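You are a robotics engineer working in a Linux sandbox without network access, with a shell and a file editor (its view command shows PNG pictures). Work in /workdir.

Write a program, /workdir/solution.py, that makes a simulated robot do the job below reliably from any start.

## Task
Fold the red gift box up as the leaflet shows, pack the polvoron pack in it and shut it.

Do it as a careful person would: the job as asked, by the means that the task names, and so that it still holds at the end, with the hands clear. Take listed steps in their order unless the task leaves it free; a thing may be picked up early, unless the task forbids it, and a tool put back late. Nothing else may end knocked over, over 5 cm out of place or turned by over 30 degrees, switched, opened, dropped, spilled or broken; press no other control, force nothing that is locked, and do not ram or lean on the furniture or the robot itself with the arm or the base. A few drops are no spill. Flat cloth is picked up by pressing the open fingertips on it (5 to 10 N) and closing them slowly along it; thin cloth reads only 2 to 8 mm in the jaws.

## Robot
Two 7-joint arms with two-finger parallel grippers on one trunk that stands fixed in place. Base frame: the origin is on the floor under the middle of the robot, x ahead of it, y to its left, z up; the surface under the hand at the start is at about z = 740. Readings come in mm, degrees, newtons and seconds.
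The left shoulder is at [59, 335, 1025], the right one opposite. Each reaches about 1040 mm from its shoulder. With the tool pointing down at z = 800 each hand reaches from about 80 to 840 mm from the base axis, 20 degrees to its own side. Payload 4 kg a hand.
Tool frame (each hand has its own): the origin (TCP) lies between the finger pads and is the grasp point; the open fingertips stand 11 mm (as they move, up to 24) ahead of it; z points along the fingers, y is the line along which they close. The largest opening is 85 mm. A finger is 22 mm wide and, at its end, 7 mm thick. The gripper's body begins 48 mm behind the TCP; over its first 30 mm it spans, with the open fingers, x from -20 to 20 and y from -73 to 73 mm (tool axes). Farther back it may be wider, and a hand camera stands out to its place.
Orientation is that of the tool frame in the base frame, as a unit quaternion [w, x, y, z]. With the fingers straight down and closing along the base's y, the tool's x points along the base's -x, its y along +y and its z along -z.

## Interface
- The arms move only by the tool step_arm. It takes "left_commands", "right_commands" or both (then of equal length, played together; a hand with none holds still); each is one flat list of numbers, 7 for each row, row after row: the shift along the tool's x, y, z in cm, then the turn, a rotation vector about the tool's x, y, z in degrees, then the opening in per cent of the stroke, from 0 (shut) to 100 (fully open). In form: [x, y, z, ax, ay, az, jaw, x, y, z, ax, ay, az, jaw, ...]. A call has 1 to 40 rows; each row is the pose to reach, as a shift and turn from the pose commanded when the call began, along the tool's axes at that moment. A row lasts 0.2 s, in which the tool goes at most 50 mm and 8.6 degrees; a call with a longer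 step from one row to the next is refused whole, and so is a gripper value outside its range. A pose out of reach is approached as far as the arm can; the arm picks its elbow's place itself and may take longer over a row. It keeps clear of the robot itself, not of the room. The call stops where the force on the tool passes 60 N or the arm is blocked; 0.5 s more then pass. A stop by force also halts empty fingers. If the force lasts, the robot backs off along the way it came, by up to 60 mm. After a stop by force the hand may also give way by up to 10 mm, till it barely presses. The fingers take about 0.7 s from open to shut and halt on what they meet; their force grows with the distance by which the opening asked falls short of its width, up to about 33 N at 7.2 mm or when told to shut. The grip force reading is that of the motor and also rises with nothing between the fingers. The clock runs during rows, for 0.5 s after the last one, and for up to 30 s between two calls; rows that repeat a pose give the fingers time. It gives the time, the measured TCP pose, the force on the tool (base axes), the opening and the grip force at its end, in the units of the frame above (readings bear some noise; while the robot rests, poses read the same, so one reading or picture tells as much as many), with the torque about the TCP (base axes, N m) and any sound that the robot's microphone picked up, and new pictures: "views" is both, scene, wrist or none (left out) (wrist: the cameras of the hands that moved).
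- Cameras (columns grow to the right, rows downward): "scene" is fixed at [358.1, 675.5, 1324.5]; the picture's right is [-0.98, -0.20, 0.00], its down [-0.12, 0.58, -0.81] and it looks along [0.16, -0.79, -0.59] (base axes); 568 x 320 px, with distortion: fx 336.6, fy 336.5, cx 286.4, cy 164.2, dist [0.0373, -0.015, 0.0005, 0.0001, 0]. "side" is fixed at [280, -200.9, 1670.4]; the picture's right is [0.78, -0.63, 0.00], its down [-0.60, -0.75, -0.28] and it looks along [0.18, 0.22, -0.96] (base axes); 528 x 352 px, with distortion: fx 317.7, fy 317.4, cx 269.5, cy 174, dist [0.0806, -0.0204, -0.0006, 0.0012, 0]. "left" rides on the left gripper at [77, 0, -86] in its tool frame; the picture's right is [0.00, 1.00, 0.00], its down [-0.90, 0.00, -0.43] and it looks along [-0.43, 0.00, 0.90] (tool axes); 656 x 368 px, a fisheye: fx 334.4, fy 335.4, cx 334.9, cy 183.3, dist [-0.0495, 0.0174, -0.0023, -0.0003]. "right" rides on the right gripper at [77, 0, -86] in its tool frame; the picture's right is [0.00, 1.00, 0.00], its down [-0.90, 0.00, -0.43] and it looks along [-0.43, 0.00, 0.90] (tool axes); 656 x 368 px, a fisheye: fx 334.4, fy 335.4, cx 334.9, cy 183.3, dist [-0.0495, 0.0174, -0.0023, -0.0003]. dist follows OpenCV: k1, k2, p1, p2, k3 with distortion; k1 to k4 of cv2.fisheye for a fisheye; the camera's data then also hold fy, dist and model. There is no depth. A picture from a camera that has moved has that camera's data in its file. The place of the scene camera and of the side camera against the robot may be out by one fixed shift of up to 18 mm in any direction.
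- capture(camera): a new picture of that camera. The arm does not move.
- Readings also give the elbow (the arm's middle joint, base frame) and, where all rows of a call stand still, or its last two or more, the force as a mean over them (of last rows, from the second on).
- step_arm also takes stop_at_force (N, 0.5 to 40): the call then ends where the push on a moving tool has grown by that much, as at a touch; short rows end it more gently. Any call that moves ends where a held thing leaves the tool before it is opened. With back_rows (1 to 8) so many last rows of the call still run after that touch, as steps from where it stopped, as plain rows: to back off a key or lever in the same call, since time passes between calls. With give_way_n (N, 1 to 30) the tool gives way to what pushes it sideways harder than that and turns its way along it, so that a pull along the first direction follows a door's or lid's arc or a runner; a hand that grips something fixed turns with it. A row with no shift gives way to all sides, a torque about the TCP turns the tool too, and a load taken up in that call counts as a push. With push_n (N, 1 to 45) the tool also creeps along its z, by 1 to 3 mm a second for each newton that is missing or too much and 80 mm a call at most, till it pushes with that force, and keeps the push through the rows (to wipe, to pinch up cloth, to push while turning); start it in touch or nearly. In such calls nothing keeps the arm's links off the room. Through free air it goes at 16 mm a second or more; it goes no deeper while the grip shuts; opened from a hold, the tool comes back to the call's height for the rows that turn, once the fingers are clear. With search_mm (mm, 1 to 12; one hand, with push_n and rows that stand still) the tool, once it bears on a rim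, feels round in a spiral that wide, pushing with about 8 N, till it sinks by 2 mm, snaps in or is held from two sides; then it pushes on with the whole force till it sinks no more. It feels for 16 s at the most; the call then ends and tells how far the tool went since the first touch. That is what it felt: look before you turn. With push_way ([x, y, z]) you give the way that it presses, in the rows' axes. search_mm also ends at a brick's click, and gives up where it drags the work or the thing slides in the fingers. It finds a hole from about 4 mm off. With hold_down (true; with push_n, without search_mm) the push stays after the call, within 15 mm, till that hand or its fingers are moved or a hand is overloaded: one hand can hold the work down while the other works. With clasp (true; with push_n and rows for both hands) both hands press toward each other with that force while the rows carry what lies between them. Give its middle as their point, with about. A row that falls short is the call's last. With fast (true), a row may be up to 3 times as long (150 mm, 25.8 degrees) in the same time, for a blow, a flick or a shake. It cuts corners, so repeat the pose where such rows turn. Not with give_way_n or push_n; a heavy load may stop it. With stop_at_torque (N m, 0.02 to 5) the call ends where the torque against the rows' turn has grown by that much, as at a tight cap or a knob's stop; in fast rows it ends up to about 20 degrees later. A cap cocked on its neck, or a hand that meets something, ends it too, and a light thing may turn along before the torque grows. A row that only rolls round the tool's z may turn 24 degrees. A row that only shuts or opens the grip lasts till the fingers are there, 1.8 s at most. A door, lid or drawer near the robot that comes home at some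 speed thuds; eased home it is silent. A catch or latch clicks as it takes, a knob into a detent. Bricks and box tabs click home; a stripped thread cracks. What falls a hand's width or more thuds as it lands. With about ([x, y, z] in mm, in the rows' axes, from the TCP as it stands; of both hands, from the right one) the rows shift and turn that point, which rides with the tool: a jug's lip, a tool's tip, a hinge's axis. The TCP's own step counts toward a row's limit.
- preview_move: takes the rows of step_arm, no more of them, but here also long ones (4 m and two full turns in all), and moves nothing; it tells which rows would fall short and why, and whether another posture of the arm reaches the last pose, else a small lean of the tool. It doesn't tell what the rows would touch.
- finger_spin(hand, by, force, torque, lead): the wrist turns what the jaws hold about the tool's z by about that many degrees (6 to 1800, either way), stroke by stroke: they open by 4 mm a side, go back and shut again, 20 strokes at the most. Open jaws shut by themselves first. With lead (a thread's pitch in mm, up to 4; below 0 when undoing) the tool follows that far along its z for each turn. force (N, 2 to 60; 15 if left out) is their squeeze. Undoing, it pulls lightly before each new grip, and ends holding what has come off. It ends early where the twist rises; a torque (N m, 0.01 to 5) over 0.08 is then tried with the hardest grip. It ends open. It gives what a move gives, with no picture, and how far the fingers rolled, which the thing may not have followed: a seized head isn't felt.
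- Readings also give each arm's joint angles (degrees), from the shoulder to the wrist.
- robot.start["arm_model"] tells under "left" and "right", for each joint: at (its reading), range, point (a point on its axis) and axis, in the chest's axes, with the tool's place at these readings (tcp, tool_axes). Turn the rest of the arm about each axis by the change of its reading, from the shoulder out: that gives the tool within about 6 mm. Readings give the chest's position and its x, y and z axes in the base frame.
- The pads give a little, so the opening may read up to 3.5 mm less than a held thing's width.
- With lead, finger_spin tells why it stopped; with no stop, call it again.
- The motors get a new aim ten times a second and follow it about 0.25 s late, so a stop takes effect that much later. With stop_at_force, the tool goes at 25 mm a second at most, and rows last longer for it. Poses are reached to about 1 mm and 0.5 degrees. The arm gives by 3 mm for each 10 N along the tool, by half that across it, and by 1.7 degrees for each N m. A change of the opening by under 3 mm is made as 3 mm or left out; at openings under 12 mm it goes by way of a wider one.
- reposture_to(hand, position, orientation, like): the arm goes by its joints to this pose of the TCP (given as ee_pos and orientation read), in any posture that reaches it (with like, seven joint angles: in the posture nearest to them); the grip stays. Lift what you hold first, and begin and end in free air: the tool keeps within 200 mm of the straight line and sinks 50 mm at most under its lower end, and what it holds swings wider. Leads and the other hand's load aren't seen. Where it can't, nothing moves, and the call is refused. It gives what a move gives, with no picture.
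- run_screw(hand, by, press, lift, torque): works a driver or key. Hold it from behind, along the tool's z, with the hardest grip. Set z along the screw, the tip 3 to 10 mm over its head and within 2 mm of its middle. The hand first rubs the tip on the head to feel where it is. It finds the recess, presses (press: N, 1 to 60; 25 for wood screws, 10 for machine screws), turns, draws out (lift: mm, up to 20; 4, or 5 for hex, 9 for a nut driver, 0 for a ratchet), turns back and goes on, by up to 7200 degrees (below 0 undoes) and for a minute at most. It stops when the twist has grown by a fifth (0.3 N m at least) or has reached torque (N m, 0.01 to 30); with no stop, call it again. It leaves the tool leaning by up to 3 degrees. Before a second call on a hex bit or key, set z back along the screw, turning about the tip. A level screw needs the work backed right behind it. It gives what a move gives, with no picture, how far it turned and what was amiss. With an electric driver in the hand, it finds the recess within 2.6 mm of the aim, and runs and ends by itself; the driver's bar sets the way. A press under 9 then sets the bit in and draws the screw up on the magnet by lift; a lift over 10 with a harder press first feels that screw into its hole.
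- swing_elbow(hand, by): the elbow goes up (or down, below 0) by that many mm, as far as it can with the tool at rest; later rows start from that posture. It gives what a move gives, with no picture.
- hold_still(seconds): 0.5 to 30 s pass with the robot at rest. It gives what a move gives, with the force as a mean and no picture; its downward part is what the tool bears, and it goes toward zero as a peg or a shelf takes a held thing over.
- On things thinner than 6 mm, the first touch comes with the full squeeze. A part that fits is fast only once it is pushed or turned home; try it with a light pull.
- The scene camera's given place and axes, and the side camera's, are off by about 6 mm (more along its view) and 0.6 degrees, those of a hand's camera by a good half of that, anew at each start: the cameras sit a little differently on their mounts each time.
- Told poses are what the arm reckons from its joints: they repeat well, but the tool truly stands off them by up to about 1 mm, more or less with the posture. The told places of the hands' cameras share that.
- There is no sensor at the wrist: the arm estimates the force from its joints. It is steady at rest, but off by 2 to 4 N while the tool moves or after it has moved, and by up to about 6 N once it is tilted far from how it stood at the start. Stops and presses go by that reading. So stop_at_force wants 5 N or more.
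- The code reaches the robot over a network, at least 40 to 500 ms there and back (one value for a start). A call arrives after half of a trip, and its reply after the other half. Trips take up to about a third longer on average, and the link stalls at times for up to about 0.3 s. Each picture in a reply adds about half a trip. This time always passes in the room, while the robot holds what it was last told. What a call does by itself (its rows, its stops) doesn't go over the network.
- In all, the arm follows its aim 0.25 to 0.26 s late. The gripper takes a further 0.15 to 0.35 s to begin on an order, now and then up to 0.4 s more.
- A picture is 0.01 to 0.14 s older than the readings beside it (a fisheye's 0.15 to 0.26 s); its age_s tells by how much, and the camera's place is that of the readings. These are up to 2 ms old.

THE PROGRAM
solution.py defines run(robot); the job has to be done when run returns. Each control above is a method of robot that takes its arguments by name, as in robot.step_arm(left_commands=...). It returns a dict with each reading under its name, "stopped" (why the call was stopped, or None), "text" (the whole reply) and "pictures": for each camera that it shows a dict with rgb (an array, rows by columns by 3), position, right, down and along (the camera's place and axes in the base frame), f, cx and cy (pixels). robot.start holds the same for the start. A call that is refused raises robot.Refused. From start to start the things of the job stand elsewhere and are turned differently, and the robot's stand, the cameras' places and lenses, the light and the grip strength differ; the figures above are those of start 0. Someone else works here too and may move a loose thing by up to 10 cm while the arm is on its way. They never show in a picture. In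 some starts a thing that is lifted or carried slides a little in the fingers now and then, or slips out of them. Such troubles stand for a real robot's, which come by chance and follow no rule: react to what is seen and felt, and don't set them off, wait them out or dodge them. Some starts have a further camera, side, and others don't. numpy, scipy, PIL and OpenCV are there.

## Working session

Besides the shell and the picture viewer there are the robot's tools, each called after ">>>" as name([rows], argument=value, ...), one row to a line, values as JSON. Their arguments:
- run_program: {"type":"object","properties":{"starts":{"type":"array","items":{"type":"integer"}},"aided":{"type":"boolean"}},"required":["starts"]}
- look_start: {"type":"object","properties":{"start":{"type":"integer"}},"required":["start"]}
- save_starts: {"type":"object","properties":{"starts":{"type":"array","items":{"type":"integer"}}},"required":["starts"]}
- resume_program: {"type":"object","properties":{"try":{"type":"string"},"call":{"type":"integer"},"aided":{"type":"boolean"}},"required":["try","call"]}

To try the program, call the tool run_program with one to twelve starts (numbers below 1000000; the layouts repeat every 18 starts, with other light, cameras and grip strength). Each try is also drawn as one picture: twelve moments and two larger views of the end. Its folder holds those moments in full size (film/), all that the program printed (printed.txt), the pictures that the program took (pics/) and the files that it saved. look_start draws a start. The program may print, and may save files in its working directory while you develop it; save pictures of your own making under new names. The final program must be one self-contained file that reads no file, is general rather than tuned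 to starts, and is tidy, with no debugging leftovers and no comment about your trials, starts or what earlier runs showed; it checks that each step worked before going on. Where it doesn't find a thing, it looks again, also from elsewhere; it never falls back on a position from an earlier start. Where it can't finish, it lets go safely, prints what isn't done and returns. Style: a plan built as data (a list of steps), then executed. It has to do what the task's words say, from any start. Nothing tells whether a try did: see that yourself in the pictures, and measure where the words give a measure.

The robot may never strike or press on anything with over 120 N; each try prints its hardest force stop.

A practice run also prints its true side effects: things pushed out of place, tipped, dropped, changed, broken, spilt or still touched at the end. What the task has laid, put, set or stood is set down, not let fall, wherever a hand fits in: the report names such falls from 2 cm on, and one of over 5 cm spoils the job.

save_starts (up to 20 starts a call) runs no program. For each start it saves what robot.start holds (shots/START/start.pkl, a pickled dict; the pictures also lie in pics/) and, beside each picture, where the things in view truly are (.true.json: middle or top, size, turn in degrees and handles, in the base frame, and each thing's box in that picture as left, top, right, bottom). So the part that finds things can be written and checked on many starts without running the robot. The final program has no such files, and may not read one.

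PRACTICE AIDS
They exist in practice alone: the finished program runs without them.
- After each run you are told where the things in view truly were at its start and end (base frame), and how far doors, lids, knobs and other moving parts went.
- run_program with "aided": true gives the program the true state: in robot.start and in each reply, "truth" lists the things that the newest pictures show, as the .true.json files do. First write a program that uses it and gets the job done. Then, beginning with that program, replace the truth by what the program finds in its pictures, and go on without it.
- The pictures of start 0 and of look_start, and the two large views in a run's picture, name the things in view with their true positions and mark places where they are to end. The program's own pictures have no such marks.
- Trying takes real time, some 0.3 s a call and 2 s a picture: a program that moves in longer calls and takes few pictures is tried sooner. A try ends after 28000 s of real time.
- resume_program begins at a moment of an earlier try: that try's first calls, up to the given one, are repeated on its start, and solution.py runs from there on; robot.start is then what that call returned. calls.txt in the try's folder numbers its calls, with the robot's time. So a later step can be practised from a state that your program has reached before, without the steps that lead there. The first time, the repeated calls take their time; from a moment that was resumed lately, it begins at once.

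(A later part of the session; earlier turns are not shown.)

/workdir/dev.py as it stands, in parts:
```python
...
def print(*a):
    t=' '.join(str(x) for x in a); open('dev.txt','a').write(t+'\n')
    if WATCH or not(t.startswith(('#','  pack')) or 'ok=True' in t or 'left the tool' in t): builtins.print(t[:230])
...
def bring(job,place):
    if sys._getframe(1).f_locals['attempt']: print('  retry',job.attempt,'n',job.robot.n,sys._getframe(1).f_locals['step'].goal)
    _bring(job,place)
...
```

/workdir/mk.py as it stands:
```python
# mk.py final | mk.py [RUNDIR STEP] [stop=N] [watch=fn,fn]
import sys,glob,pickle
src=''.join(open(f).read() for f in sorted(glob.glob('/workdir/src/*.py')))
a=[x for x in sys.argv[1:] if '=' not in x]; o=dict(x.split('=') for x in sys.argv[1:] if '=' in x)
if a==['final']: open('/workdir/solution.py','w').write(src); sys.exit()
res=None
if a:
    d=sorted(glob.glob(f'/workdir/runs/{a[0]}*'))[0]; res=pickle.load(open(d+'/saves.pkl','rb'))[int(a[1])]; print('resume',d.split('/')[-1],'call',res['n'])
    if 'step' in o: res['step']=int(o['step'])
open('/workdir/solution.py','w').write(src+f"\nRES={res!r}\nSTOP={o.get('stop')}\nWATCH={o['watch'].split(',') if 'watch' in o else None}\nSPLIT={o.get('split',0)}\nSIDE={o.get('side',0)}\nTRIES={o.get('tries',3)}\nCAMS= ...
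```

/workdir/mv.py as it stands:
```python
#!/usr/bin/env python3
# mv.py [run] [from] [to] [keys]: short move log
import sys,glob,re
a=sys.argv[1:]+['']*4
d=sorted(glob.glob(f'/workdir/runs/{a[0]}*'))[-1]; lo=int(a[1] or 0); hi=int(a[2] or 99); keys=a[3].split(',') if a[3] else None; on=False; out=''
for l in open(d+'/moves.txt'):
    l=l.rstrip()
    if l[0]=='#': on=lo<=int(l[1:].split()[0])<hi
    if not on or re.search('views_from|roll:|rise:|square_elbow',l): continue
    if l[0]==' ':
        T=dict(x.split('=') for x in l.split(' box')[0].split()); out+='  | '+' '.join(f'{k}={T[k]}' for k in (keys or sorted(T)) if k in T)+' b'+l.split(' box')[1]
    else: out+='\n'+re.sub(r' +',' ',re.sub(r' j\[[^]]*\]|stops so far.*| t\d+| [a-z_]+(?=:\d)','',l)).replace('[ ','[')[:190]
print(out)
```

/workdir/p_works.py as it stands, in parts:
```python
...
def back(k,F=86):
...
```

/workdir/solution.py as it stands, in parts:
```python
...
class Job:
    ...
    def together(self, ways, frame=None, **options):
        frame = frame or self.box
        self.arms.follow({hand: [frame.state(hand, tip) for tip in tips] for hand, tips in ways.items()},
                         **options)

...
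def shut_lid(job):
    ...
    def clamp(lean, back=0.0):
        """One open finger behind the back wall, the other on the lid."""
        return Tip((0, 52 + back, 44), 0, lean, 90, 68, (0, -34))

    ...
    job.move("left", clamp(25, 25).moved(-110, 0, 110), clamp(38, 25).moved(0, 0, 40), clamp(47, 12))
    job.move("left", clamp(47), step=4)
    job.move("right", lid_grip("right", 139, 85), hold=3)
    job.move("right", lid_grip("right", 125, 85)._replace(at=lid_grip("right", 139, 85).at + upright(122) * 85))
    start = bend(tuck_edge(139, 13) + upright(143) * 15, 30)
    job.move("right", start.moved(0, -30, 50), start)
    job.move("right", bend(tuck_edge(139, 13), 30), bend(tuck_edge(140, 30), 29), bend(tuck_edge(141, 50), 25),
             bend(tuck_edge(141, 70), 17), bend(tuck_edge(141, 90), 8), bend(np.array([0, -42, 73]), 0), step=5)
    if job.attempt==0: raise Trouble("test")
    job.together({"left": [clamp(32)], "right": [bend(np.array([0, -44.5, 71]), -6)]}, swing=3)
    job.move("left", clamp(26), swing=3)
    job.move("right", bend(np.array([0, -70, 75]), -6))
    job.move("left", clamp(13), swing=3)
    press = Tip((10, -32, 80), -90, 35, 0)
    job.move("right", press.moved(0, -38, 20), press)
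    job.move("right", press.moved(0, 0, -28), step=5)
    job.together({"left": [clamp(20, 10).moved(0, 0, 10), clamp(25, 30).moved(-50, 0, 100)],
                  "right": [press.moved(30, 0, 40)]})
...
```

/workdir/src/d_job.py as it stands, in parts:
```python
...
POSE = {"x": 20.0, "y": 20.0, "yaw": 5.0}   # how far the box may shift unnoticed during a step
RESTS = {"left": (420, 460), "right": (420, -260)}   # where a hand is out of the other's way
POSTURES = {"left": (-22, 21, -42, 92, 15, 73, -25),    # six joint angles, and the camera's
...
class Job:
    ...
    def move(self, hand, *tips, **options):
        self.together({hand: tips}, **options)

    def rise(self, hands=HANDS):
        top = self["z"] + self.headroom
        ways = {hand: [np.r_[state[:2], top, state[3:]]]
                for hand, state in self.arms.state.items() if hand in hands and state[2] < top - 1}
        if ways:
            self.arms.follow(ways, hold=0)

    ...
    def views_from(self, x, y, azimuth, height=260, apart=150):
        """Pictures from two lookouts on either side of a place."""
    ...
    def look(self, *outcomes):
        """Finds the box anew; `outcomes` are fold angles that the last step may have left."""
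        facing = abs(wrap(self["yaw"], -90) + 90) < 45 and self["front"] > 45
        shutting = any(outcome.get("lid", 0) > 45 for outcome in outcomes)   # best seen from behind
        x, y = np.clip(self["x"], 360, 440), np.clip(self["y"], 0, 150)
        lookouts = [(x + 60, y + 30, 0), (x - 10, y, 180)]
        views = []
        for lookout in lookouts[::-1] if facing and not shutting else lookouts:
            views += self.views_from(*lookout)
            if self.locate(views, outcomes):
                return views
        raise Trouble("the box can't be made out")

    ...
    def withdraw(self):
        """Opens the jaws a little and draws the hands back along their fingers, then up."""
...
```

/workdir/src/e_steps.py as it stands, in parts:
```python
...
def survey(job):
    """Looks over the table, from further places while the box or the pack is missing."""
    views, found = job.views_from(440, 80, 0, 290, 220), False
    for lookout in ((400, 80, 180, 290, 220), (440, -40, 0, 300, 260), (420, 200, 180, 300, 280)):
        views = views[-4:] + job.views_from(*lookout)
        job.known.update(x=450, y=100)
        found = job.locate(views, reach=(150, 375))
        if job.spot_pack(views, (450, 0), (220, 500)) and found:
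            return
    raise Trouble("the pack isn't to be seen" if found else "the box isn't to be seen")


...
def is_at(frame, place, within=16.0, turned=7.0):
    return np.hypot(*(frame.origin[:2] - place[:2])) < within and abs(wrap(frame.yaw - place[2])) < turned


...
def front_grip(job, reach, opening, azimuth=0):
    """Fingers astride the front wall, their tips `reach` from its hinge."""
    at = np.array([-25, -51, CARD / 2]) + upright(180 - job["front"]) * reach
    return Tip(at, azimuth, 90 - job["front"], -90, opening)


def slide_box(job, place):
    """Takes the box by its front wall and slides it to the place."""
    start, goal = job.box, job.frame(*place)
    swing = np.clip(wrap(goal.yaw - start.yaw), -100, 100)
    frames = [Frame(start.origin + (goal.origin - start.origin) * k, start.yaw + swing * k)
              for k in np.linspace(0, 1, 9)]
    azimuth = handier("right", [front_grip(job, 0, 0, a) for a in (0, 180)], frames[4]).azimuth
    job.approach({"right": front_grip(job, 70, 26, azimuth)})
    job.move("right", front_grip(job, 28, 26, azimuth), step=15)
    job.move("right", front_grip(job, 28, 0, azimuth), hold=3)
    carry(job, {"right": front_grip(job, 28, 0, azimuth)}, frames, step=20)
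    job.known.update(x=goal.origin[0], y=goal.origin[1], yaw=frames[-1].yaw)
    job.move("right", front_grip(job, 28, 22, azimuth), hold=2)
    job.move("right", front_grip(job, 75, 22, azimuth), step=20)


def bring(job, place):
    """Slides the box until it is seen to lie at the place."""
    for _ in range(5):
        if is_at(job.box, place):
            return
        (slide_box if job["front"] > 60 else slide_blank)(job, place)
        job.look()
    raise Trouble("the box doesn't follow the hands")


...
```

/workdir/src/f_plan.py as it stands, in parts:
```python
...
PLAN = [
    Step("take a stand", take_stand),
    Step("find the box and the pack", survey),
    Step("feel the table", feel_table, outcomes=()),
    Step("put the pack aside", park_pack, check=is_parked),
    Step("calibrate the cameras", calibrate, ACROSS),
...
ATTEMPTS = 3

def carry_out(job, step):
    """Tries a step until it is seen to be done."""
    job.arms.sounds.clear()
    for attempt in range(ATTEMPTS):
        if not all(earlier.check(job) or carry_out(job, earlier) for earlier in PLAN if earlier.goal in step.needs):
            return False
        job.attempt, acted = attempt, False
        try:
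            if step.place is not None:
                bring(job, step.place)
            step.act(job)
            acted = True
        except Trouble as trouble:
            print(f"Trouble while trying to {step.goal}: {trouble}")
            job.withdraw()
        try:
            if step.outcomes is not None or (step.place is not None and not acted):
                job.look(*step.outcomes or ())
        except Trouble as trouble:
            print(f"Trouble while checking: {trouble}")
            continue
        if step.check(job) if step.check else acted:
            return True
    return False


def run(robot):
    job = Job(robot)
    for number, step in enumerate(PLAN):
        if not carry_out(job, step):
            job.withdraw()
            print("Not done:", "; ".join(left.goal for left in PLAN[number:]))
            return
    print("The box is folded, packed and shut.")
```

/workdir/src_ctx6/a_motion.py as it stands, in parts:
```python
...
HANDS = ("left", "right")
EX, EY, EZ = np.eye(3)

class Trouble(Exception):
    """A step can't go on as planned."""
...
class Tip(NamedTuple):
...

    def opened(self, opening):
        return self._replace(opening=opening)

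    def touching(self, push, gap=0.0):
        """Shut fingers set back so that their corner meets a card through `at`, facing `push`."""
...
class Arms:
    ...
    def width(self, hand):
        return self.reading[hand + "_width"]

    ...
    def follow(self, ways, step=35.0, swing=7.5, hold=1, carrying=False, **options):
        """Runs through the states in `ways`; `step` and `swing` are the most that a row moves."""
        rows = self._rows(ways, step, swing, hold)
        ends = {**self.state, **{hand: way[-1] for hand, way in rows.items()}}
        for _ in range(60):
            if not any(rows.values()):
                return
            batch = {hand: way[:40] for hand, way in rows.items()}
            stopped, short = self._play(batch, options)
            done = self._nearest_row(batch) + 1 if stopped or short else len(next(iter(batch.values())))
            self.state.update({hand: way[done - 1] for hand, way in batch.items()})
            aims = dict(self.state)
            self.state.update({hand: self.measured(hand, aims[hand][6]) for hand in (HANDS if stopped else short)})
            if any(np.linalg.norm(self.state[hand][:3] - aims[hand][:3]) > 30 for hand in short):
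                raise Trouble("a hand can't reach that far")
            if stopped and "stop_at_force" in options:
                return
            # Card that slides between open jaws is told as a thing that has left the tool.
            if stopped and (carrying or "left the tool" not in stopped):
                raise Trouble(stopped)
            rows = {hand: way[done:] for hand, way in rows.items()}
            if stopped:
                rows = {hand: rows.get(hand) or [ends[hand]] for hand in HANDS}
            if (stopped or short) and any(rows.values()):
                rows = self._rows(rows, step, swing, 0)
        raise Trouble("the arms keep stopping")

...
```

```bash
cd /workdir && ls runs | tail -30; ./mv.py 057_start27 2>/dev/null | head -120
```

```text
048_start6
048_start7
048_start8
049_start14
050_start10
050_start11
050_start12
050_start13
050_start15
050_start16
050_start17
050_start9
051_start9
052_start9
053_start18
053_start19
053_start20
053_start21
053_start22
053_start23
053_start24
053_start25
053_start26
053_start27
053_start28
053_start35
054_start21
055_start21
056_start27
057_start27

#16 fold the right wing in
307:631 L[-331.4 13.7 260.2] F[1 0 0] w0.0 g22
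309:633 R[184.1 79.3 146.5] F[2 5 0] w0.0 g22
311:633 L[1.2 85.6 223.3] F[2 0 -1] w55.6 g0
312:1149 L[22.1 91.7 124.2] F[0 -1 0] w55.6 g0  | LI=86 LO=90 LT=93 RI=86 RO=90 RT=94 ba=89 fr=89 li=-29 tu=5 b 412 128 -89 0
314:1150 L[21.8 92.4 124.2] F[2 0 0] w2.1 g21  | LI=86 LO=90 LT=93 RI=86 RO=90 RT=94 ba=90 fr=89 li=-30 tu=1 b 412 128 -89 0
316:1171 L[22. 58.8 135.1] F[1 0 4] w2.1 g21
317:1172 R[114.7 80. 116.4] F[3 4 -2] w0.0 g22
318:1173 R[48. 44. 115.6] F[6 -2 -1] w0.0 g17
319:1174 R[196.9 36.4 166.5] F[0 4 -2] w0.0 g22
320:1175 L[21.8 59.9 134.8] F[2 0 -1] w39.9 g0
321:1176 L[-0.3 68. 216.2] F[2 -1 -2] w39.9 g0
#17 fold the left wing in
328:631 R[388.9 -8. 259.6] F[0 0 -1] w0.0 g21
330:633 L[-184.5 84. 144.3] F[3 -1 -1] w0.0 g22
333:633 R[-1.4 30.6 231.8] F[2 2 -1] w54.8 g0
334:1149 R[-21.6 65.2 134. ] F[0 3 2] w54.8 g0  | LI=86 LO=90 LT=93 RI=86 RO=90 RT=94 RW=92 ba=91 fr=90 li=-19 tu=10 b 415 128 -88 0
336:1150 R[-21.8 65.5 133.5] F[0 1 0] w2.1 g20  | LI=86 LO=90 LT=93 RI=86 RO=90 RT=94 RW=92 ba=91 fr=90 li=-12 tu=1 b 415 128 -88 0
338:1171 R[-21.8 65.5 133.5] F[0 1 0] w2.1 g21
339:1172 L[-114.4 83.3 114.4] F[2 1 -1] w0.0 g22
340:1173 L[-47.2 50. 116. ] F[0 -4 -1] w0.0 g22
341:1174 L[-196.7 41. 167.7] F[1 0 -1] w0.0 g22
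342:1175 R[-21.7 65.5 134.1] F[0 2 0] w39.9 g0
343:1176 R[-0.1 79.5 214.9] F[0 1 -1] w39.9 g0
#18 tuck the lid in
351:631 L[-331.6 19.2 259.2] F[0 0 -3] w0.0 g22
354:633 R[-1.6 30.9 231.9] F[0 2 0] w55.6 g0
355:1149 R[-22.1 64.5 134.5] F[1 2 -1] w55.6 g0  | LI=86 LO=90 LT=93 LW=91 RI=86 RO=90 RT=94 RW=92 ba=91 fr=90 li=-18 tu=7 b 414 128 -88 0
357:1150 R[-22.1 65. 133.2] F[1 1 -1] w2.1 g21  | LI=86 LO=90 LT=93 LW=91 RI=86 RO=90 RT=94 RW=92 ba=91 fr=90 li=-12 tu=2 b 413 127 -88 0
359:1195 R[-21. -14.1 103.8] F[3 3 4] w2.1 g21  | LI=86 LO=90 LT=93 LW=91 RI=86 RO=90 RT=94 RW=92 ba=92 fr=90 li=50 b 416 126 -89 0
361:1196 L[-0.1 40.6 68.5] F[2 0 -2] w68.5 g0  | LI=86 LO=90 LT=93 LW=91 RI=86 RO=90 RT=94 RW=92 ba=92 fr=90 li=50 b 416 126 -89 0
363:1197 L[-0. 29.1 69.2] F[2 -1 -1] w68.5 g0  | LI=86 LO=90 LT=93 LW=91 RI=86 RO=90 RT=94 RW=92 ba=92 fr=90 li=50 b 416 126 -89 0
365:1198 R[-22.4 -15.9 109.5] F[7 -8 6] w85.3 g0  | LI=86 LO=90 LT=93 LW=91 RI=86 RO=90 RT=94 RW=92 ba=89 fr=90 li=50 tu=3 b 419 129 -89 0
367:1199 R[-22. -38. 151.3] F[2 3 -1] w85.3 g0 stopped in row 2 (left hand): the held thing left the tool; the commanded pose is now the measured one  | LI=86 LO=90 LT=93 LW=91 RI=86 RO=90 RT=94 RW=92 ba=92 fr=90 li=45 tu=5 b 414 128 -87 0
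369:1199 L[0.1 29.6 69.8] F[1 1 -1] w69.3 g0 R[-22.5 -56. 179. ] F[2 3 -1] w85.3 g0  | LI=86 LO=90 LT=93 LW=91 RI=86 RO=90 RT=94 RW=92 ba=92 fr=90 li=44 tu=5 b 414 128 -87 0
371:1201 R[-8.4 -91.8 143.7] F[0 2 0] w0.0 g22  | LI=86 LO=90 LT=93 LW=91 RI=86 RO=90 RT=94 RW=92 ba=92 fr=90 li=44 tu=5 b 414 128 -87 0
373:1202 R[-9. -53.6 61.7] F[2 0 -2] w0.0 g22  | LI=86 LO=90 LT=93 LW=91 RI=86 RO=90 RT=94 RW=92 ba=92 fr=90 li=46 tu=106 b 417 129 -85 0
375:691 L[-0.1 29.2 68.9] F[0 1 0] w85.3 g0
376:691 L[0.5 79.4 116.6] F[0 0 -2] w85.3 g0
377:691 R[-8. -53.2 61.8] F[2 2 -1] w19.9 g0
378:691 R[31.8 -53.1 119. ] F[2 4 -2] w19.9 g0
399:633 R[4.2 28.5 229.7] F[12 -6 0] w55.2 g0
400:1149 R[-14.6 73.2 151.9] F[25 -4 20] w60.9 g0  | LI=86 LO=90 LT=93 LW=91 RI=86 RO=90 RT=94 RW=92 ba=91 fr=90 li=25 tu=61 b 426 134 -79 0
402:1150 R[-16.4 69.3 149.8] F[24 -5 22] w0.0 g24  | LI=86 LO=90 LT=93 LW=91 RI=86 RO=90 RT=94 RW=92 ba=91 fr=90 li=25 tu=61 b 426 134 -79 0
404:691 L[-18.6 84.7 181.1] F[-22 7 -23] w81.9 g0
405:691 L[-18.7 84.9 181.4] F[-21 7 -23] w81.9 g0 left hand out of reach, approached as far as the arm can: row 1 (row 1: joint 6 at its end (1 is at the shoulder); short by 13.0 mm and 0.0 
406:691 L[-18.7 86.8 183.1] F[-21 6 -25] w81.9 g0 left hand out of reach, approached as far as the arm can: row 1 (row 1: joint 6 at its end (1 is at the shoulder); short by 10.0 mm and 1.0 
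407:691 L[-18.8 87. 183.2] F[-22 7 -26] w81.9 g0 left hand out of reach, approached as far as the arm can: row 1 (row 1: joint 6 at its end (1 is at the shoulder); short by 11.0 mm and 0.0 d
408:691 L[-19. 86.8 183.6] F[-20 7 -26] w81.9 g0 left hand out of reach, approached as far as the arm can: row 1 (row 1: joint 6 at its end (1 is at the shoulder); short by 11.0 mm and 0.0 d
409:691 L[-19.1 87.4 184. ] F[-22 7 -27] w82.3 g0 left hand out of reach, approached as far as the arm can: row 1 (row 1: joint 6 at its end (1 is at the shoulder); short by 11.0 mm and 1.0 
410:691 L[-19. 87.4 184.2] F[-21 6 -28] w82.3 g0 left hand out of reach, approached as far as the arm can: row 1 (row 1: joint 6 at its end (1 is at the shoulder); short by 11.0 mm and 1.0 d
411:691 L[-19.5 87.3 184.6] F[-21 7 -28] w82.3 g0 left hand out of reach, approached as far as the arm can: row 1 (row 1: joint 6 at its end (1 is at the shoulder); short by 11.0 mm and 1.0 
412:691 L[-19.3 87.4 184.7] F[-21 7 -28] w82.3 g0 left hand out of reach, approached as far as the arm can: row 1 (row 1: joint 6 at its end (1 is at the shoulder); short by 11.0 mm and 1.0 
413:691 L[-19.3 87.9 185.1] F[-21 7 -29] w82.3 g0 left hand out of reach, approached as far as the arm can: row 1 (row 1: joint 6 at its end (1 is at the shoulder); short by 11.0 mm and 1.0 
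414:691 L[-19.4 87.7 184.6] F[-21 7 -28] w82.3 g0 left hand out of reach, approached as far as the arm can: row 1 (row 1: joint 6 at its end (1 is at the shoulder); short by 10.0 mm and 1.0 
415:691 L[-19.4 88. 185.1] F[-21 8 -28] w82.3 g0 left hand out of reach, approached as far as the arm can: row 1 (row 1: joint 6 at its end (1 is at the shoulder); short by 11.0 mm and 1.0 d
416:691 L[-19.5 88. 185.3] F[-21 7 -28] w82.3 g0 left hand out of reach, approached as far as the arm can: row 1 (row 1: joint 6 at its end (1 is at the shoulder); short by 10.0 mm and 1.0 d
417:691 L[-19.3 87.8 184.9] F[-22 8 -28] w82.3 g0 left hand out of reach, approached as far as the arm can: row 1 (row 1: joint 6 at its end (1 is at the shoulder); short by 10.0 mm and 1.0 
418:691 L[-19.5 87.8 185.1] F[-22 8 -28] w82.3 g0 left hand out of reach, approached as far as the arm can: row 1 (row 1: joint 6 at its end (1 is at the shoulder); short by 11.0 mm and 1.0 
419:691 L[-19.4 90.3 186. ] F[0 3 -1] w83.2 g0 stopped in row 2 (left hand): the arm was blocked (hand on the other arm); the commanded pose is now the measured one left hand out of reach, a
420:691 R[-17.8 69.7 154.8] F[2 -2 1] w20.4 g2 
421:691 R[5.7 80.5 219.3] F[0 2 -2] w19.9 g0 
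430:631 L[-320.1 58.8 259.3] F[0 -2 -2] w0.0 g22 
432:633 R[-24.2 -48.2 70.5] F[1 0 1] w25.6 g0 
433:815 R[-24.2 -49.9 28.7] F[0 1 1] w25.6 g0 
434:816 R[-24.3 -49.9 28.3] F[1 1 1] w0.0 g21 
435:817 R[-33.2 -64.5 28.6] F[0 3 1] w0.0 g22 
436:819 R[-23.8 -49.4 28.8] F[0 3 1] w22.1 g0 
437:820 R[-24.2 -47.7 75.8] F[0 1 0] w22.1 g0 
444:631 L[-329.7 -31.7 259.2] F[2 0 -3] w0.0 g22 
447:633 R[-25.1 -52.5 71. ] F[0 1 3] w26.0 g0 
448:815 R[-25.2 -51.3 29. ] F[0 2 1] w26.0 g0 
449:816 R[-25. -51.1 29.6] F[0 2 1] w0.0 g22 
450:817 R[-30.1 -121.9 28.9] F[0 2 1] w0.0 g21 
451:819 R[-25.2 -51.7 28.9] F[1 2 1] w22.1 g0 
452:820 R[-25.7 -51.9 76.2] F[1 0 0] w22.1 g0 
459:631 L[-326.7 -112.7 258.6] F[1 0 -1] w0.0 g22 
462:633 R[-25. -54.1 71. ] F[1 0 1] w26.0 g0 
463:815 R[-25. -52.3 28.8] F[0 1 1] w26.0 g0 
464:816 R[-24.8 -52.2 28.6] F[0 1 1] w0.0 g22 
465:817 R[-20.5 -175.8 29. ] F[2 3 0] w0.0 g22 
466:819 R[-24.8 -52.2 28.6] F[3 2 0] w22.1 g0 
467:820 R[-24.6 -53.5 75.8] F[0 2 0] w22.1 g0 
474:631 L[-314.9 -181.2 258.7] F[2 -1 0] w0.0 g22 
477:633 R[-25.3 -54.8 70.9] F[2 1 1] w26.0 g0 
478:815 R[-24.5 -53. 29. ] F[0 0 2] w26.0 g0 
479:816 R[-24.7 -52.8 29.4] F[0 1 2] w0.0 g22 
480:817 R[-4.1 -213.2 29.3] F[-1 3 1] w0.0 g22 
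481:819 R[-25.3 -52.3 29.1] F[0 3 1] w22.1 g0 
482:820 R[-25.3 -54.5 76.3] F[1 2 0] w22.1 g0 
489:631 L[-301.5 -235.8 259.2] F[0 0 -1] w0.0 g22 
492:633 R[-24.6 -54.6 70.8] F[0 -1 3] w26.0 g0 
493:815 R[-24.8 -53. 28.7] F[0 2 2] w26.0 g0 
494:816 R[-24.7 -52.9 28.8] F[0 2 1] w0.0 g22 
495:817 R[10.4 -244.6 28.8] F[2 1 1] w0.0 g22 
496:819 R[-24.7 -52.6 28.4] F[2 1 1] w22.1 g0 
497:820 R[-25.4 -54.8 75.9] F[1 1 0] w22.1 g0 
```

```bash
cd /workdir && python3 mk.py final && grep -c "ok=False" runs/05[0-5]*/dev.txt | grep -v ":0"; grep -h "ok=False" runs/05[0-5]*/dev.txt | cut -c1-200; echo; grep -c "out of reach" runs/053*/moves.txt; grep -h "out of reach" runs/053*/moves.txt | awk '{print $3}' | sort | uniq -c
```

```text
runs/053_start18/moves.txt:0
runs/053_start19/moves.txt:0
runs/053_start20/moves.txt:0
runs/053_start21/moves.txt:0
runs/053_start22/moves.txt:0
runs/053_start23/moves.txt:0
runs/053_start24/moves.txt:0
runs/053_start25/moves.txt:0
runs/053_start26/moves.txt:0
runs/053_start27/moves.txt:0
runs/053_start28/moves.txt:0
runs/053_start35/moves.txt:0
```

```bash
cd /workdir && cp -r src src_ctx7 && python3 - <<'EOF'
import re
def sub(f,a,b):
    s=open(f).read(); assert s.count(a)==1,(f,a,s.count(a)); open(f,'w').write(s.replace(a,b))
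# creeping limit
sub('src/a_motion.py','''        ends = {**self.state, **{hand: way[-1] for hand, way in rows.items()}}
        for _ in range(60):
''','''        ends = {**self.state, **{hand: way[-1] for hand, way in rows.items()}}
        for _ in range(len(max(rows.values(), key=len)) // 40 + 10):
''')
# rise
sub('src/d_job.py','''    def rise(self, hands=HANDS):
        top = self["z"] + self.headroom
        ways = {hand: [np.r_[state[:2], top, state[3:]]]
                for hand, state in self.arms.state.items() if hand in hands and state[2] < top - 1}
''','''    def rise(self):
        """Lifts the hands over everything. One that leans far from the robot must straighten for it."""
        top = self["z"] + self.headroom
        ways = {hand: [np.r_[state[:2], top, state[3], min(state[4], 25), state[5:]]]
                for hand, state in self.arms.state.items() if state[2] < top - 1}
''')
sub('src/d_job.py','''        lookouts = [(x + 60, y + 30, 0), (x - 10, y, 180)]
        views = []
        for lookout in lookouts[::-1] if facing and not shutting else lookouts:
            views += self.views_from(*lookout)
''','''        near = [(x + 60, y + 30, 0), (x - 10, y, 180)][::-1 if facing and not shutting else 1]
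        views = []
        for lookout in (*near, *LOOKOUTS):
            views = views[-2:] + self.views_from(*lookout)
''')
sub('src/d_job.py','''RESTS = {''','''LOOKOUTS = ((440, 80, 0, 290, 220), (400, 80, 180, 290, 220),    # places for pictures of the whole
            (440, -40, 0, 300, 260), (420, 200, 180, 300, 280))   # table, as views_from takes them
RESTS = {''')
sub('src/e_steps.py','''    views, found = job.views_from(440, 80, 0, 290, 220), False
    for lookout in ((400, 80, 180, 290, 220), (440, -40, 0, 300, 260), (420, 200, 180, 300, 280)):
''','''    views, found = job.views_from(*LOOKOUTS[0]), False
    for lookout in LOOKOUTS[1:]:
''')
sub('src/e_steps.py','''    job.move("right", front_grip(job, 28, 0, azimuth), hold=3)
''','''    job.move("right", front_grip(job, 28, 0, azimuth), hold=3)
    if job.arms.width("right") < 0.5:
        raise Trouble("the jaws missed the front wall")
''')
sub('src/e_steps.py','''    for _ in range(5):
        if is_at(job.box, place):
''','''    slack = 3 if job["lid"] > 10 else 1   # a half-shut lid hangs over the grip
    for _ in range(5):
        if is_at(job.box, place, 16 * slack, 7 * slack):
''')
s=open('src/f_plan.py').read()
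i=s.index('def carry_out'); j=s.index('def run(')
s=s[:i]+'''def goes_well(job, goal, action):
    """Runs an action; after a trouble the hands let go and draw back."""
    try:
        action()
    except Trouble as trouble:
        print(f"Trouble while trying to {goal}: {trouble}")
        job.withdraw()
        return False
    return True


def carry_out(job, step):
    """Tries a step until it is seen to be done."""
    def act():
        if step.place is not None:
            bring(job, step.place)
        step.act(job)

    def look():
        job.look(*step.outcomes or ())

    job.arms.sounds.clear()
    for attempt in range(ATTEMPTS):
        if not all(earlier.check(job) or carry_out(job, earlier) for earlier in PLAN if earlier.goal in step.needs):
            return False
        job.attempt = attempt
        acted = goes_well(job, step.goal, act)
        if step.outcomes is not None or (step.place is not None and not acted):
            if not any(goes_well(job, "see the box", look) for _ in range(2)):
                return False
        if step.check(job) if step.check else acted:
            return True
    return False


'''+s[j:]
open('src/f_plan.py','w').write(s)
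sub('dev.py','''    if sys._getframe(1).f_locals['attempt']: print('  retry',job.attempt,'n',job.robot.n,sys._getframe(1).f_locals['step'].goal)''','''    if job.attempt: print('  retry',job.attempt,'n',job.robot.n,sys._getframe(1).f_locals['step'].goal)''')
EOF
grep -n "rise(" src/*.py; grep -h "left the tool" runs/053*/moves.txt | awk '{print $3}' | sort | uniq -c; grep -h "stopped in" runs/053*/moves.txt | awk '{print $3}' | sort | uniq -c
```

```text
src/d_job.py:45:    def rise(self):
src/d_job.py:87:        self.rise()
src/d_job.py:140:            self.rise()
      1 move_pack:887
      7 shut_lid:1199
      1 shut_lid:1204
     12 feel_table:728
      1 lock_end:1124
      1 move_pack:887
      7 shut_lid:1199
      1 shut_lid:1204
```

```bash
cd /workdir && python3 mk.py 053_start27 16 watch=take_lid,shut_lid && python3 - <<'EOF'
s=open('solution.py').read()
a='    job.together({"left": [clamp(32)],'
assert s.count(a)==1
open('solution.py','w').write(s.replace(a,'    if job.attempt==0: raise Trouble("test")\n'+a))
EOF
OMP_NUM_THREADS=1 python3 -c "import solution"
```

```text
resume 053_start27 call 306
```

>>> resume_program(try="053_start27", call=306, aided=true)

```text
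start 27: the program ran to its end; ended at 1034 s after 134 calls; force stops 0; side effects: none; picture: runs/058_start27/film.png
truly, at the start (base frame, mm): red gift box middle [445.0, 243.0, 741.0], turned -70.0 degrees; polvoron pack middle [469.0, -201.0, 753.0], turned -90.0 degrees; red gift box inside top [449.0, 245.0, 742.0], turned -70.0 degrees; red gift box left back ear middle [479.0, 373.0, 741.0], turned to 0.0 degrees (shut 90.0, open 0.0); red gift box left inner wall middle [386.0, 406.0, 741.0], turned to -0.0 degrees (shut 90.0, open 0.0); red gift box left wall top middle [396.0, 380.0, 741.0], turned to -0.0 degrees (shut 90.0, open 0.0); red gift box left outer wall middle [405.0, 353.0, 741.0], turned to -0.0 degrees (shut 90.0, open 0.0); red gift box left lid wing middle [556.0, 392.0, 741.0], turned to 0.0 degrees (shut 90.0, open 0.0); red gift box left front ear middle [337.0, 321.0, 741.0], turned to -0.0 degrees (shut 90.0, open 0.0); red gift box right inner wall middle [504.0, 81.0, 741.0], turned to -0.0 degrees (shut 90.0, open 0.0); red gift box back wall middle [518.0, 270.0, 741.0], turned to -0.0 degrees (shut 90.0, open 0.0); red gift box right wall top middle [495.0, 107.0, 741.0], turned to -0.0 degrees (shut 90.0, open 0.0); red gift box lid middle [589.0, 296.0, 741.0], turned to -0.0 degrees (shut 90.0, open 0.0); red gift box right front ear middle [412.0, 114.0, 741.0], turned to -0.0 degrees (shut 90.0, open 0.0); red gift box right outer wall middle [485.0, 133.0, 741.0], turned to -0.0 degrees (shut 90.0, open 0.0); red gift box front wall middle [373.0, 217.0, 741.0], turned to 0.0 degrees (shut 90.0, open 0.0)
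truly, at the end (base frame, mm): red gift box right wall top middle [441.0, 48.0, 793.0], turned to 93.3 degrees (shut 90.0, open 0.0); red gift box right lid wing middle [440.0, 55.0, 772.0], turned to 91.7 degrees (shut 90.0, open 0.0); red gift box left wall top middle [412.0, 223.0, 793.0], turned to 92.7 degrees (shut 90.0, open 0.0); red gift box right outer wall middle [442.0, 46.0, 767.0], turned to 89.5 degrees (shut 90.0, open 0.0); red gift box right inner wall middle [441.0, 51.0, 767.0], turned to 85.8 degrees (shut 90.0, open 0.0); red gift box lid middle [427.0, 136.0, 791.0], turned to 91.5 degrees (shut 90.0, open 0.0); red gift box left lid wing middle [412.0, 216.0, 772.0], turned to 91.4 degrees (shut 90.0, open 0.0); red gift box left outer wall middle [411.0, 225.0, 767.0], turned to 89.5 degrees (shut 90.0, open 0.0); red gift box left inner wall middle [412.0, 220.0, 767.0], turned to 86.5 degrees (shut 90.0, open 0.0); red gift box back wall middle [476.0, 144.0, 767.0], turned to 91.0 degrees (shut 90.0, open 0.0); red gift box front wall middle [376.0, 127.0, 767.0], turned to 89.3 degrees (shut 90.0, open 0.0); gift box leaflet middle [849.0, 168.0, 873.0], turned -104.0 degrees
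truly, parts that move: red gift box left back ear turns from 90 (shut) to 0 (open) degrees: 0 at the start, 0 to 0 on the way, 0 at the end; red gift box left inner wall turns from 90 (shut) to 0 (open) degrees: -0 at the start, -0 to 86.5 on the way, 86.5 at the end; red gift box left wall top turns from 90 (shut) to 0 (open) degrees: -0 at the start, -0 to 93 on the way, 92.7 at the end; red gift box left outer wall turns from 90 (shut) to 0 (open) degrees: -0 at the start, -0 to 89.5 on the way, 89.5 at the end; red gift box left lid wing turns from 90 (shut) to 0 (open) degrees: 0 at the start, 0 to 172 on the way, 91.4 at the end; red gift box left front ear turns from 90 (shut) to 0 (open) degrees: -0 at the start, -0 to -0 on the way, -0 at the end; red gift box right inner wall turns from 90 (shut) to 0 (open) degrees: -0 at the start, -0 to 85.8 on the way, 85.8 at the end; red gift box back wall turns from 90 (shut) to 0 (open) degrees: -0 at the start, -0 to 91.5 on the way, 91 at the end
#16 fold the right wing in n306 t0
  look n327 ok=True sh0.90/0.99 box 414,128,-88 err [-0.3  0.5  0.9] li=-17(-18) LI=92(86) RW=95(92)
#17 fold the left wing in n327 t803
  look n349 ok=True sh0.92/0.99 box 414,128,-88 err [-0.2  0.2  0.3] li=-19(-18) LI=92(86) LW=96(92)
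#18 tuck the lid in n349 t854
  ! 367 t891 shut_lid:1205 R[-21.9 -39.1 150.6] F[ 3  4 -1] w85.3 g0 j[ 75  32   2 113  83  30 -48] stopped in row 2 (left hand): the held thing left the tool; the commanded pose is now the  
Trouble while trying to tuck the lid in: test
  look n384 ok=True sh0.94/0.99 box 428,132,-81 err [-0.3 -0.5  0. ] li=27(25) tu=61(60) LI=93(86)
  retry 1 n 384 tuck the lid in
  ! 402 t962 shut_lid:1205 R[-21.8 -36.1 148.6] F[4 4 0] w85.3 g0 j[ 64  31  -6 115  98  28 -53] stopped in row 2 (left hand): the held thing left the tool; the commanded pose is now the  
  look n429 ok=True sh0.99/0.99 box 426,135,-80 err [-1.2 -1.2 -0.3] fr=93(89) li=91(91) tu=97(88) LI=93(86)
#19 press the lid shut n429 t1007
  look n440 ok=True sh0.99/0.99 box 426,135,-80 err [-1.1 -1.  -0.3] fr=93(89) li=91(92) tu=97(88) LI=93(86)
DONE 1032.1
```

```bash
cd /workdir && python3 mk.py final && awk 'length>120{print FILENAME": "FNR": "length}' solution.py; wc -l solution.py; python3 -m pyflakes solution.py 2>&1 | head; grep -n "truth\|open(\|pickle\|start [0-9]\|run 0" solution.py; ./mv.py 058_start27 374 440 | cut -c1-200
```

```text
1329 solution.py
python3.13: No module named pyflakes
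```

View /workdir/runs/058_start27/film.png

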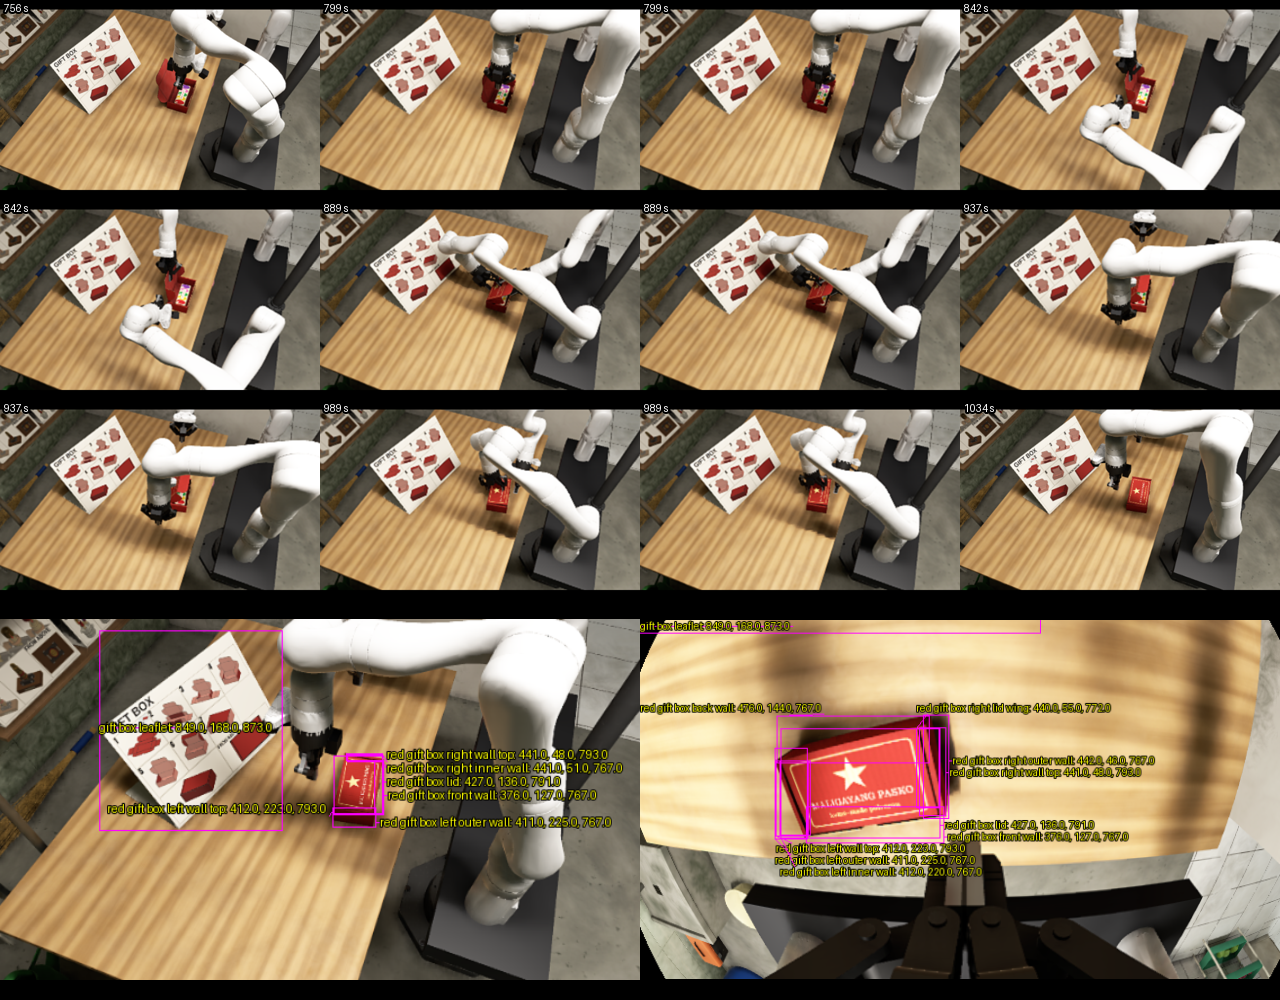

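```bash
cd /workdir && awk '$1>=373 && $1<=402' runs/058_start27/moves.txt | grep -v "^ " | sed 's/ j\[[^]]*\]//g' | cut -c1-170; python3 - <<'EOF'
import ast,re
s=open('solution.py').read(); t=ast.parse(s)
names=set()
for n in ast.walk(t):
    if isinstance(n,(ast.FunctionDef,ast.ClassDef)): names.add(n.name)
    if isinstance(n,ast.Name) and isinstance(n.ctx,ast.Store): names.add(n.id)
    if isinstance(n,ast.arg): names.add(n.arg)
    if isinstance(n,ast.alias): names.add(n.name)
for n in sorted(names):
    if len(re.findall(r'\b'+re.escape(n)+r'\b',s))<2: print('unused',n)
EOF
OMP_NUM_THREADS=1 timeout 500 python3 dry2.py 0 1 2>&1 | tail -12
```

```text
373 t906 shut_lid:1208 R[ -8.3 -53.2  61.1] F[2 1 0] w0.0 g17  
375 t909 withdraw:694 L[ 0.1 29.  68.7] F[ 2  2 -1] w85.3 g0  
376 t911 withdraw:694 L[  0.1  79.9 116.7] F[ 2 -1 -1] w85.3 g0  
377 t913 withdraw:694 R[ -8.1 -52.8  61.5] F[1 3 0] w19.9 g0  
378 t916 withdraw:694 R[ 32.4 -52.7 118.4] F[ 2  3 -1] w19.9 g0  
379 t918 rise:607 L[ -0.6  79.2 229. ] F[ 1 -2 -3] w85.3 g0 R[ 32.4 -53.6 228.4] F[ 1  3 -2] w19.9 g0  
380 t920 views_from:646 L[-177.9   66.5  259.5] F[ 1  1 -1] w0.0 g21 R[122.7  55.1 259.4] F[0 0 1] w0.0 g21  
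381 t924 roll:614 L[-177.9   66.8  259.7] F[ 1  0 -2] w0.0 g21 R[121.5  55.5 259. ] F[1 0 1] w0.0 g21  
382 t925 views_from:649 L[-178.    66.8  259.6] F[ 1  0 -2] w0.0 g21 R[121.9  55.6 259.2] F[1 0 1] w0.0 g21  
385 t930 roll:614 L[-167.3   73.5  259.7] F[ 1 -1  0] w0.0 g20  
386 t932 approach:634 L[-326.6   43.4  259.4] F[ 0 -1 -1] w0.0 g21  
387 t934 roll:614 R[129.4  26.8 259.8] F[1 1 2] w0.0 g21  
388 t937 square_elbow:622 R[128.6  25.8 260.2] F[2 1 0] w0.0 g20  
389 t940 approach:636 R[ -1.2 -80.4 188.6] F[ 5  4 -1] w81.9 g0  
390 t943 take_lid:1155 R[-21.8  -3.8 116.5] F[2 2 0] w81.7 g0  
392 t946 take_lid:1156 R[-22.7  14.2 128.7] F[3 2 2] w2.1 g21  
394 t950 shut_lid:1201 R[-22.6 -13.9 105.2] F[6 3 5] w2.1 g21  
396 t954 shut_lid:1202 L[ 0.  40.7 68.9] F[ 0  0 -2] w68.5 g0  
398 t957 shut_lid:1203 L[-0.3 30.5 69.1] F[ 0  4 -3] w69.3 g2  
400 t960 shut_lid:1204 R[-21.7 -15.5 107.4] F[ 8 -5  6] w85.3 g0  
402 t962 shut_lid:1205 R[-21.8 -36.1 148.6] F[4 4 0] w85.3 g0 stopped in row 2 (left hand): the held thing left the tool; the commanded pose is now the measured one 
unused EY
unused __getitem__
unused numpy
unused opened
unused run
The box is folded, packed and shut.
0 [474.0, 133.0] -123.0 calls 311 690 s
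   ['carry:67', 'slide_blank:102', 'bring:136'] left D 265 j6 7 W [ 245.  153. 1072.]
   ['fold_ears:363'] right D 263 j6 46 W [ 297. -227. 1004.]
The box is folded, packed and shut.
1 [486.0, 151.0] 4.0 calls 327 653 s
```

```bash
cd /workdir && python3 - <<'EOF'
def sub(f,a,b):
    s=open(f).read(); assert s.count(a)==1,(f,a,s.count(a)); open(f,'w').write(s.replace(a,b))
sub('src/a_motion.py','EX, EY, EZ = np.eye(3)','EX, EZ = np.eye(3)[[0, 2]]')
sub('src/a_motion.py','''    def opened(self, opening):
        return self._replace(opening=opening)

''','')
EOF
grep -n "EY\|opened" src/*.py dev.py dry2.py; python3 mk.py final && OMP_NUM_THREADS=1 python3 -c "import solution; print(len(solution.PLAN))" && md5sum solution.py && cp solution.py final_a.py
```

```text
20
814d59cd1590f3df3692daee04f6b4da  solution.py
```

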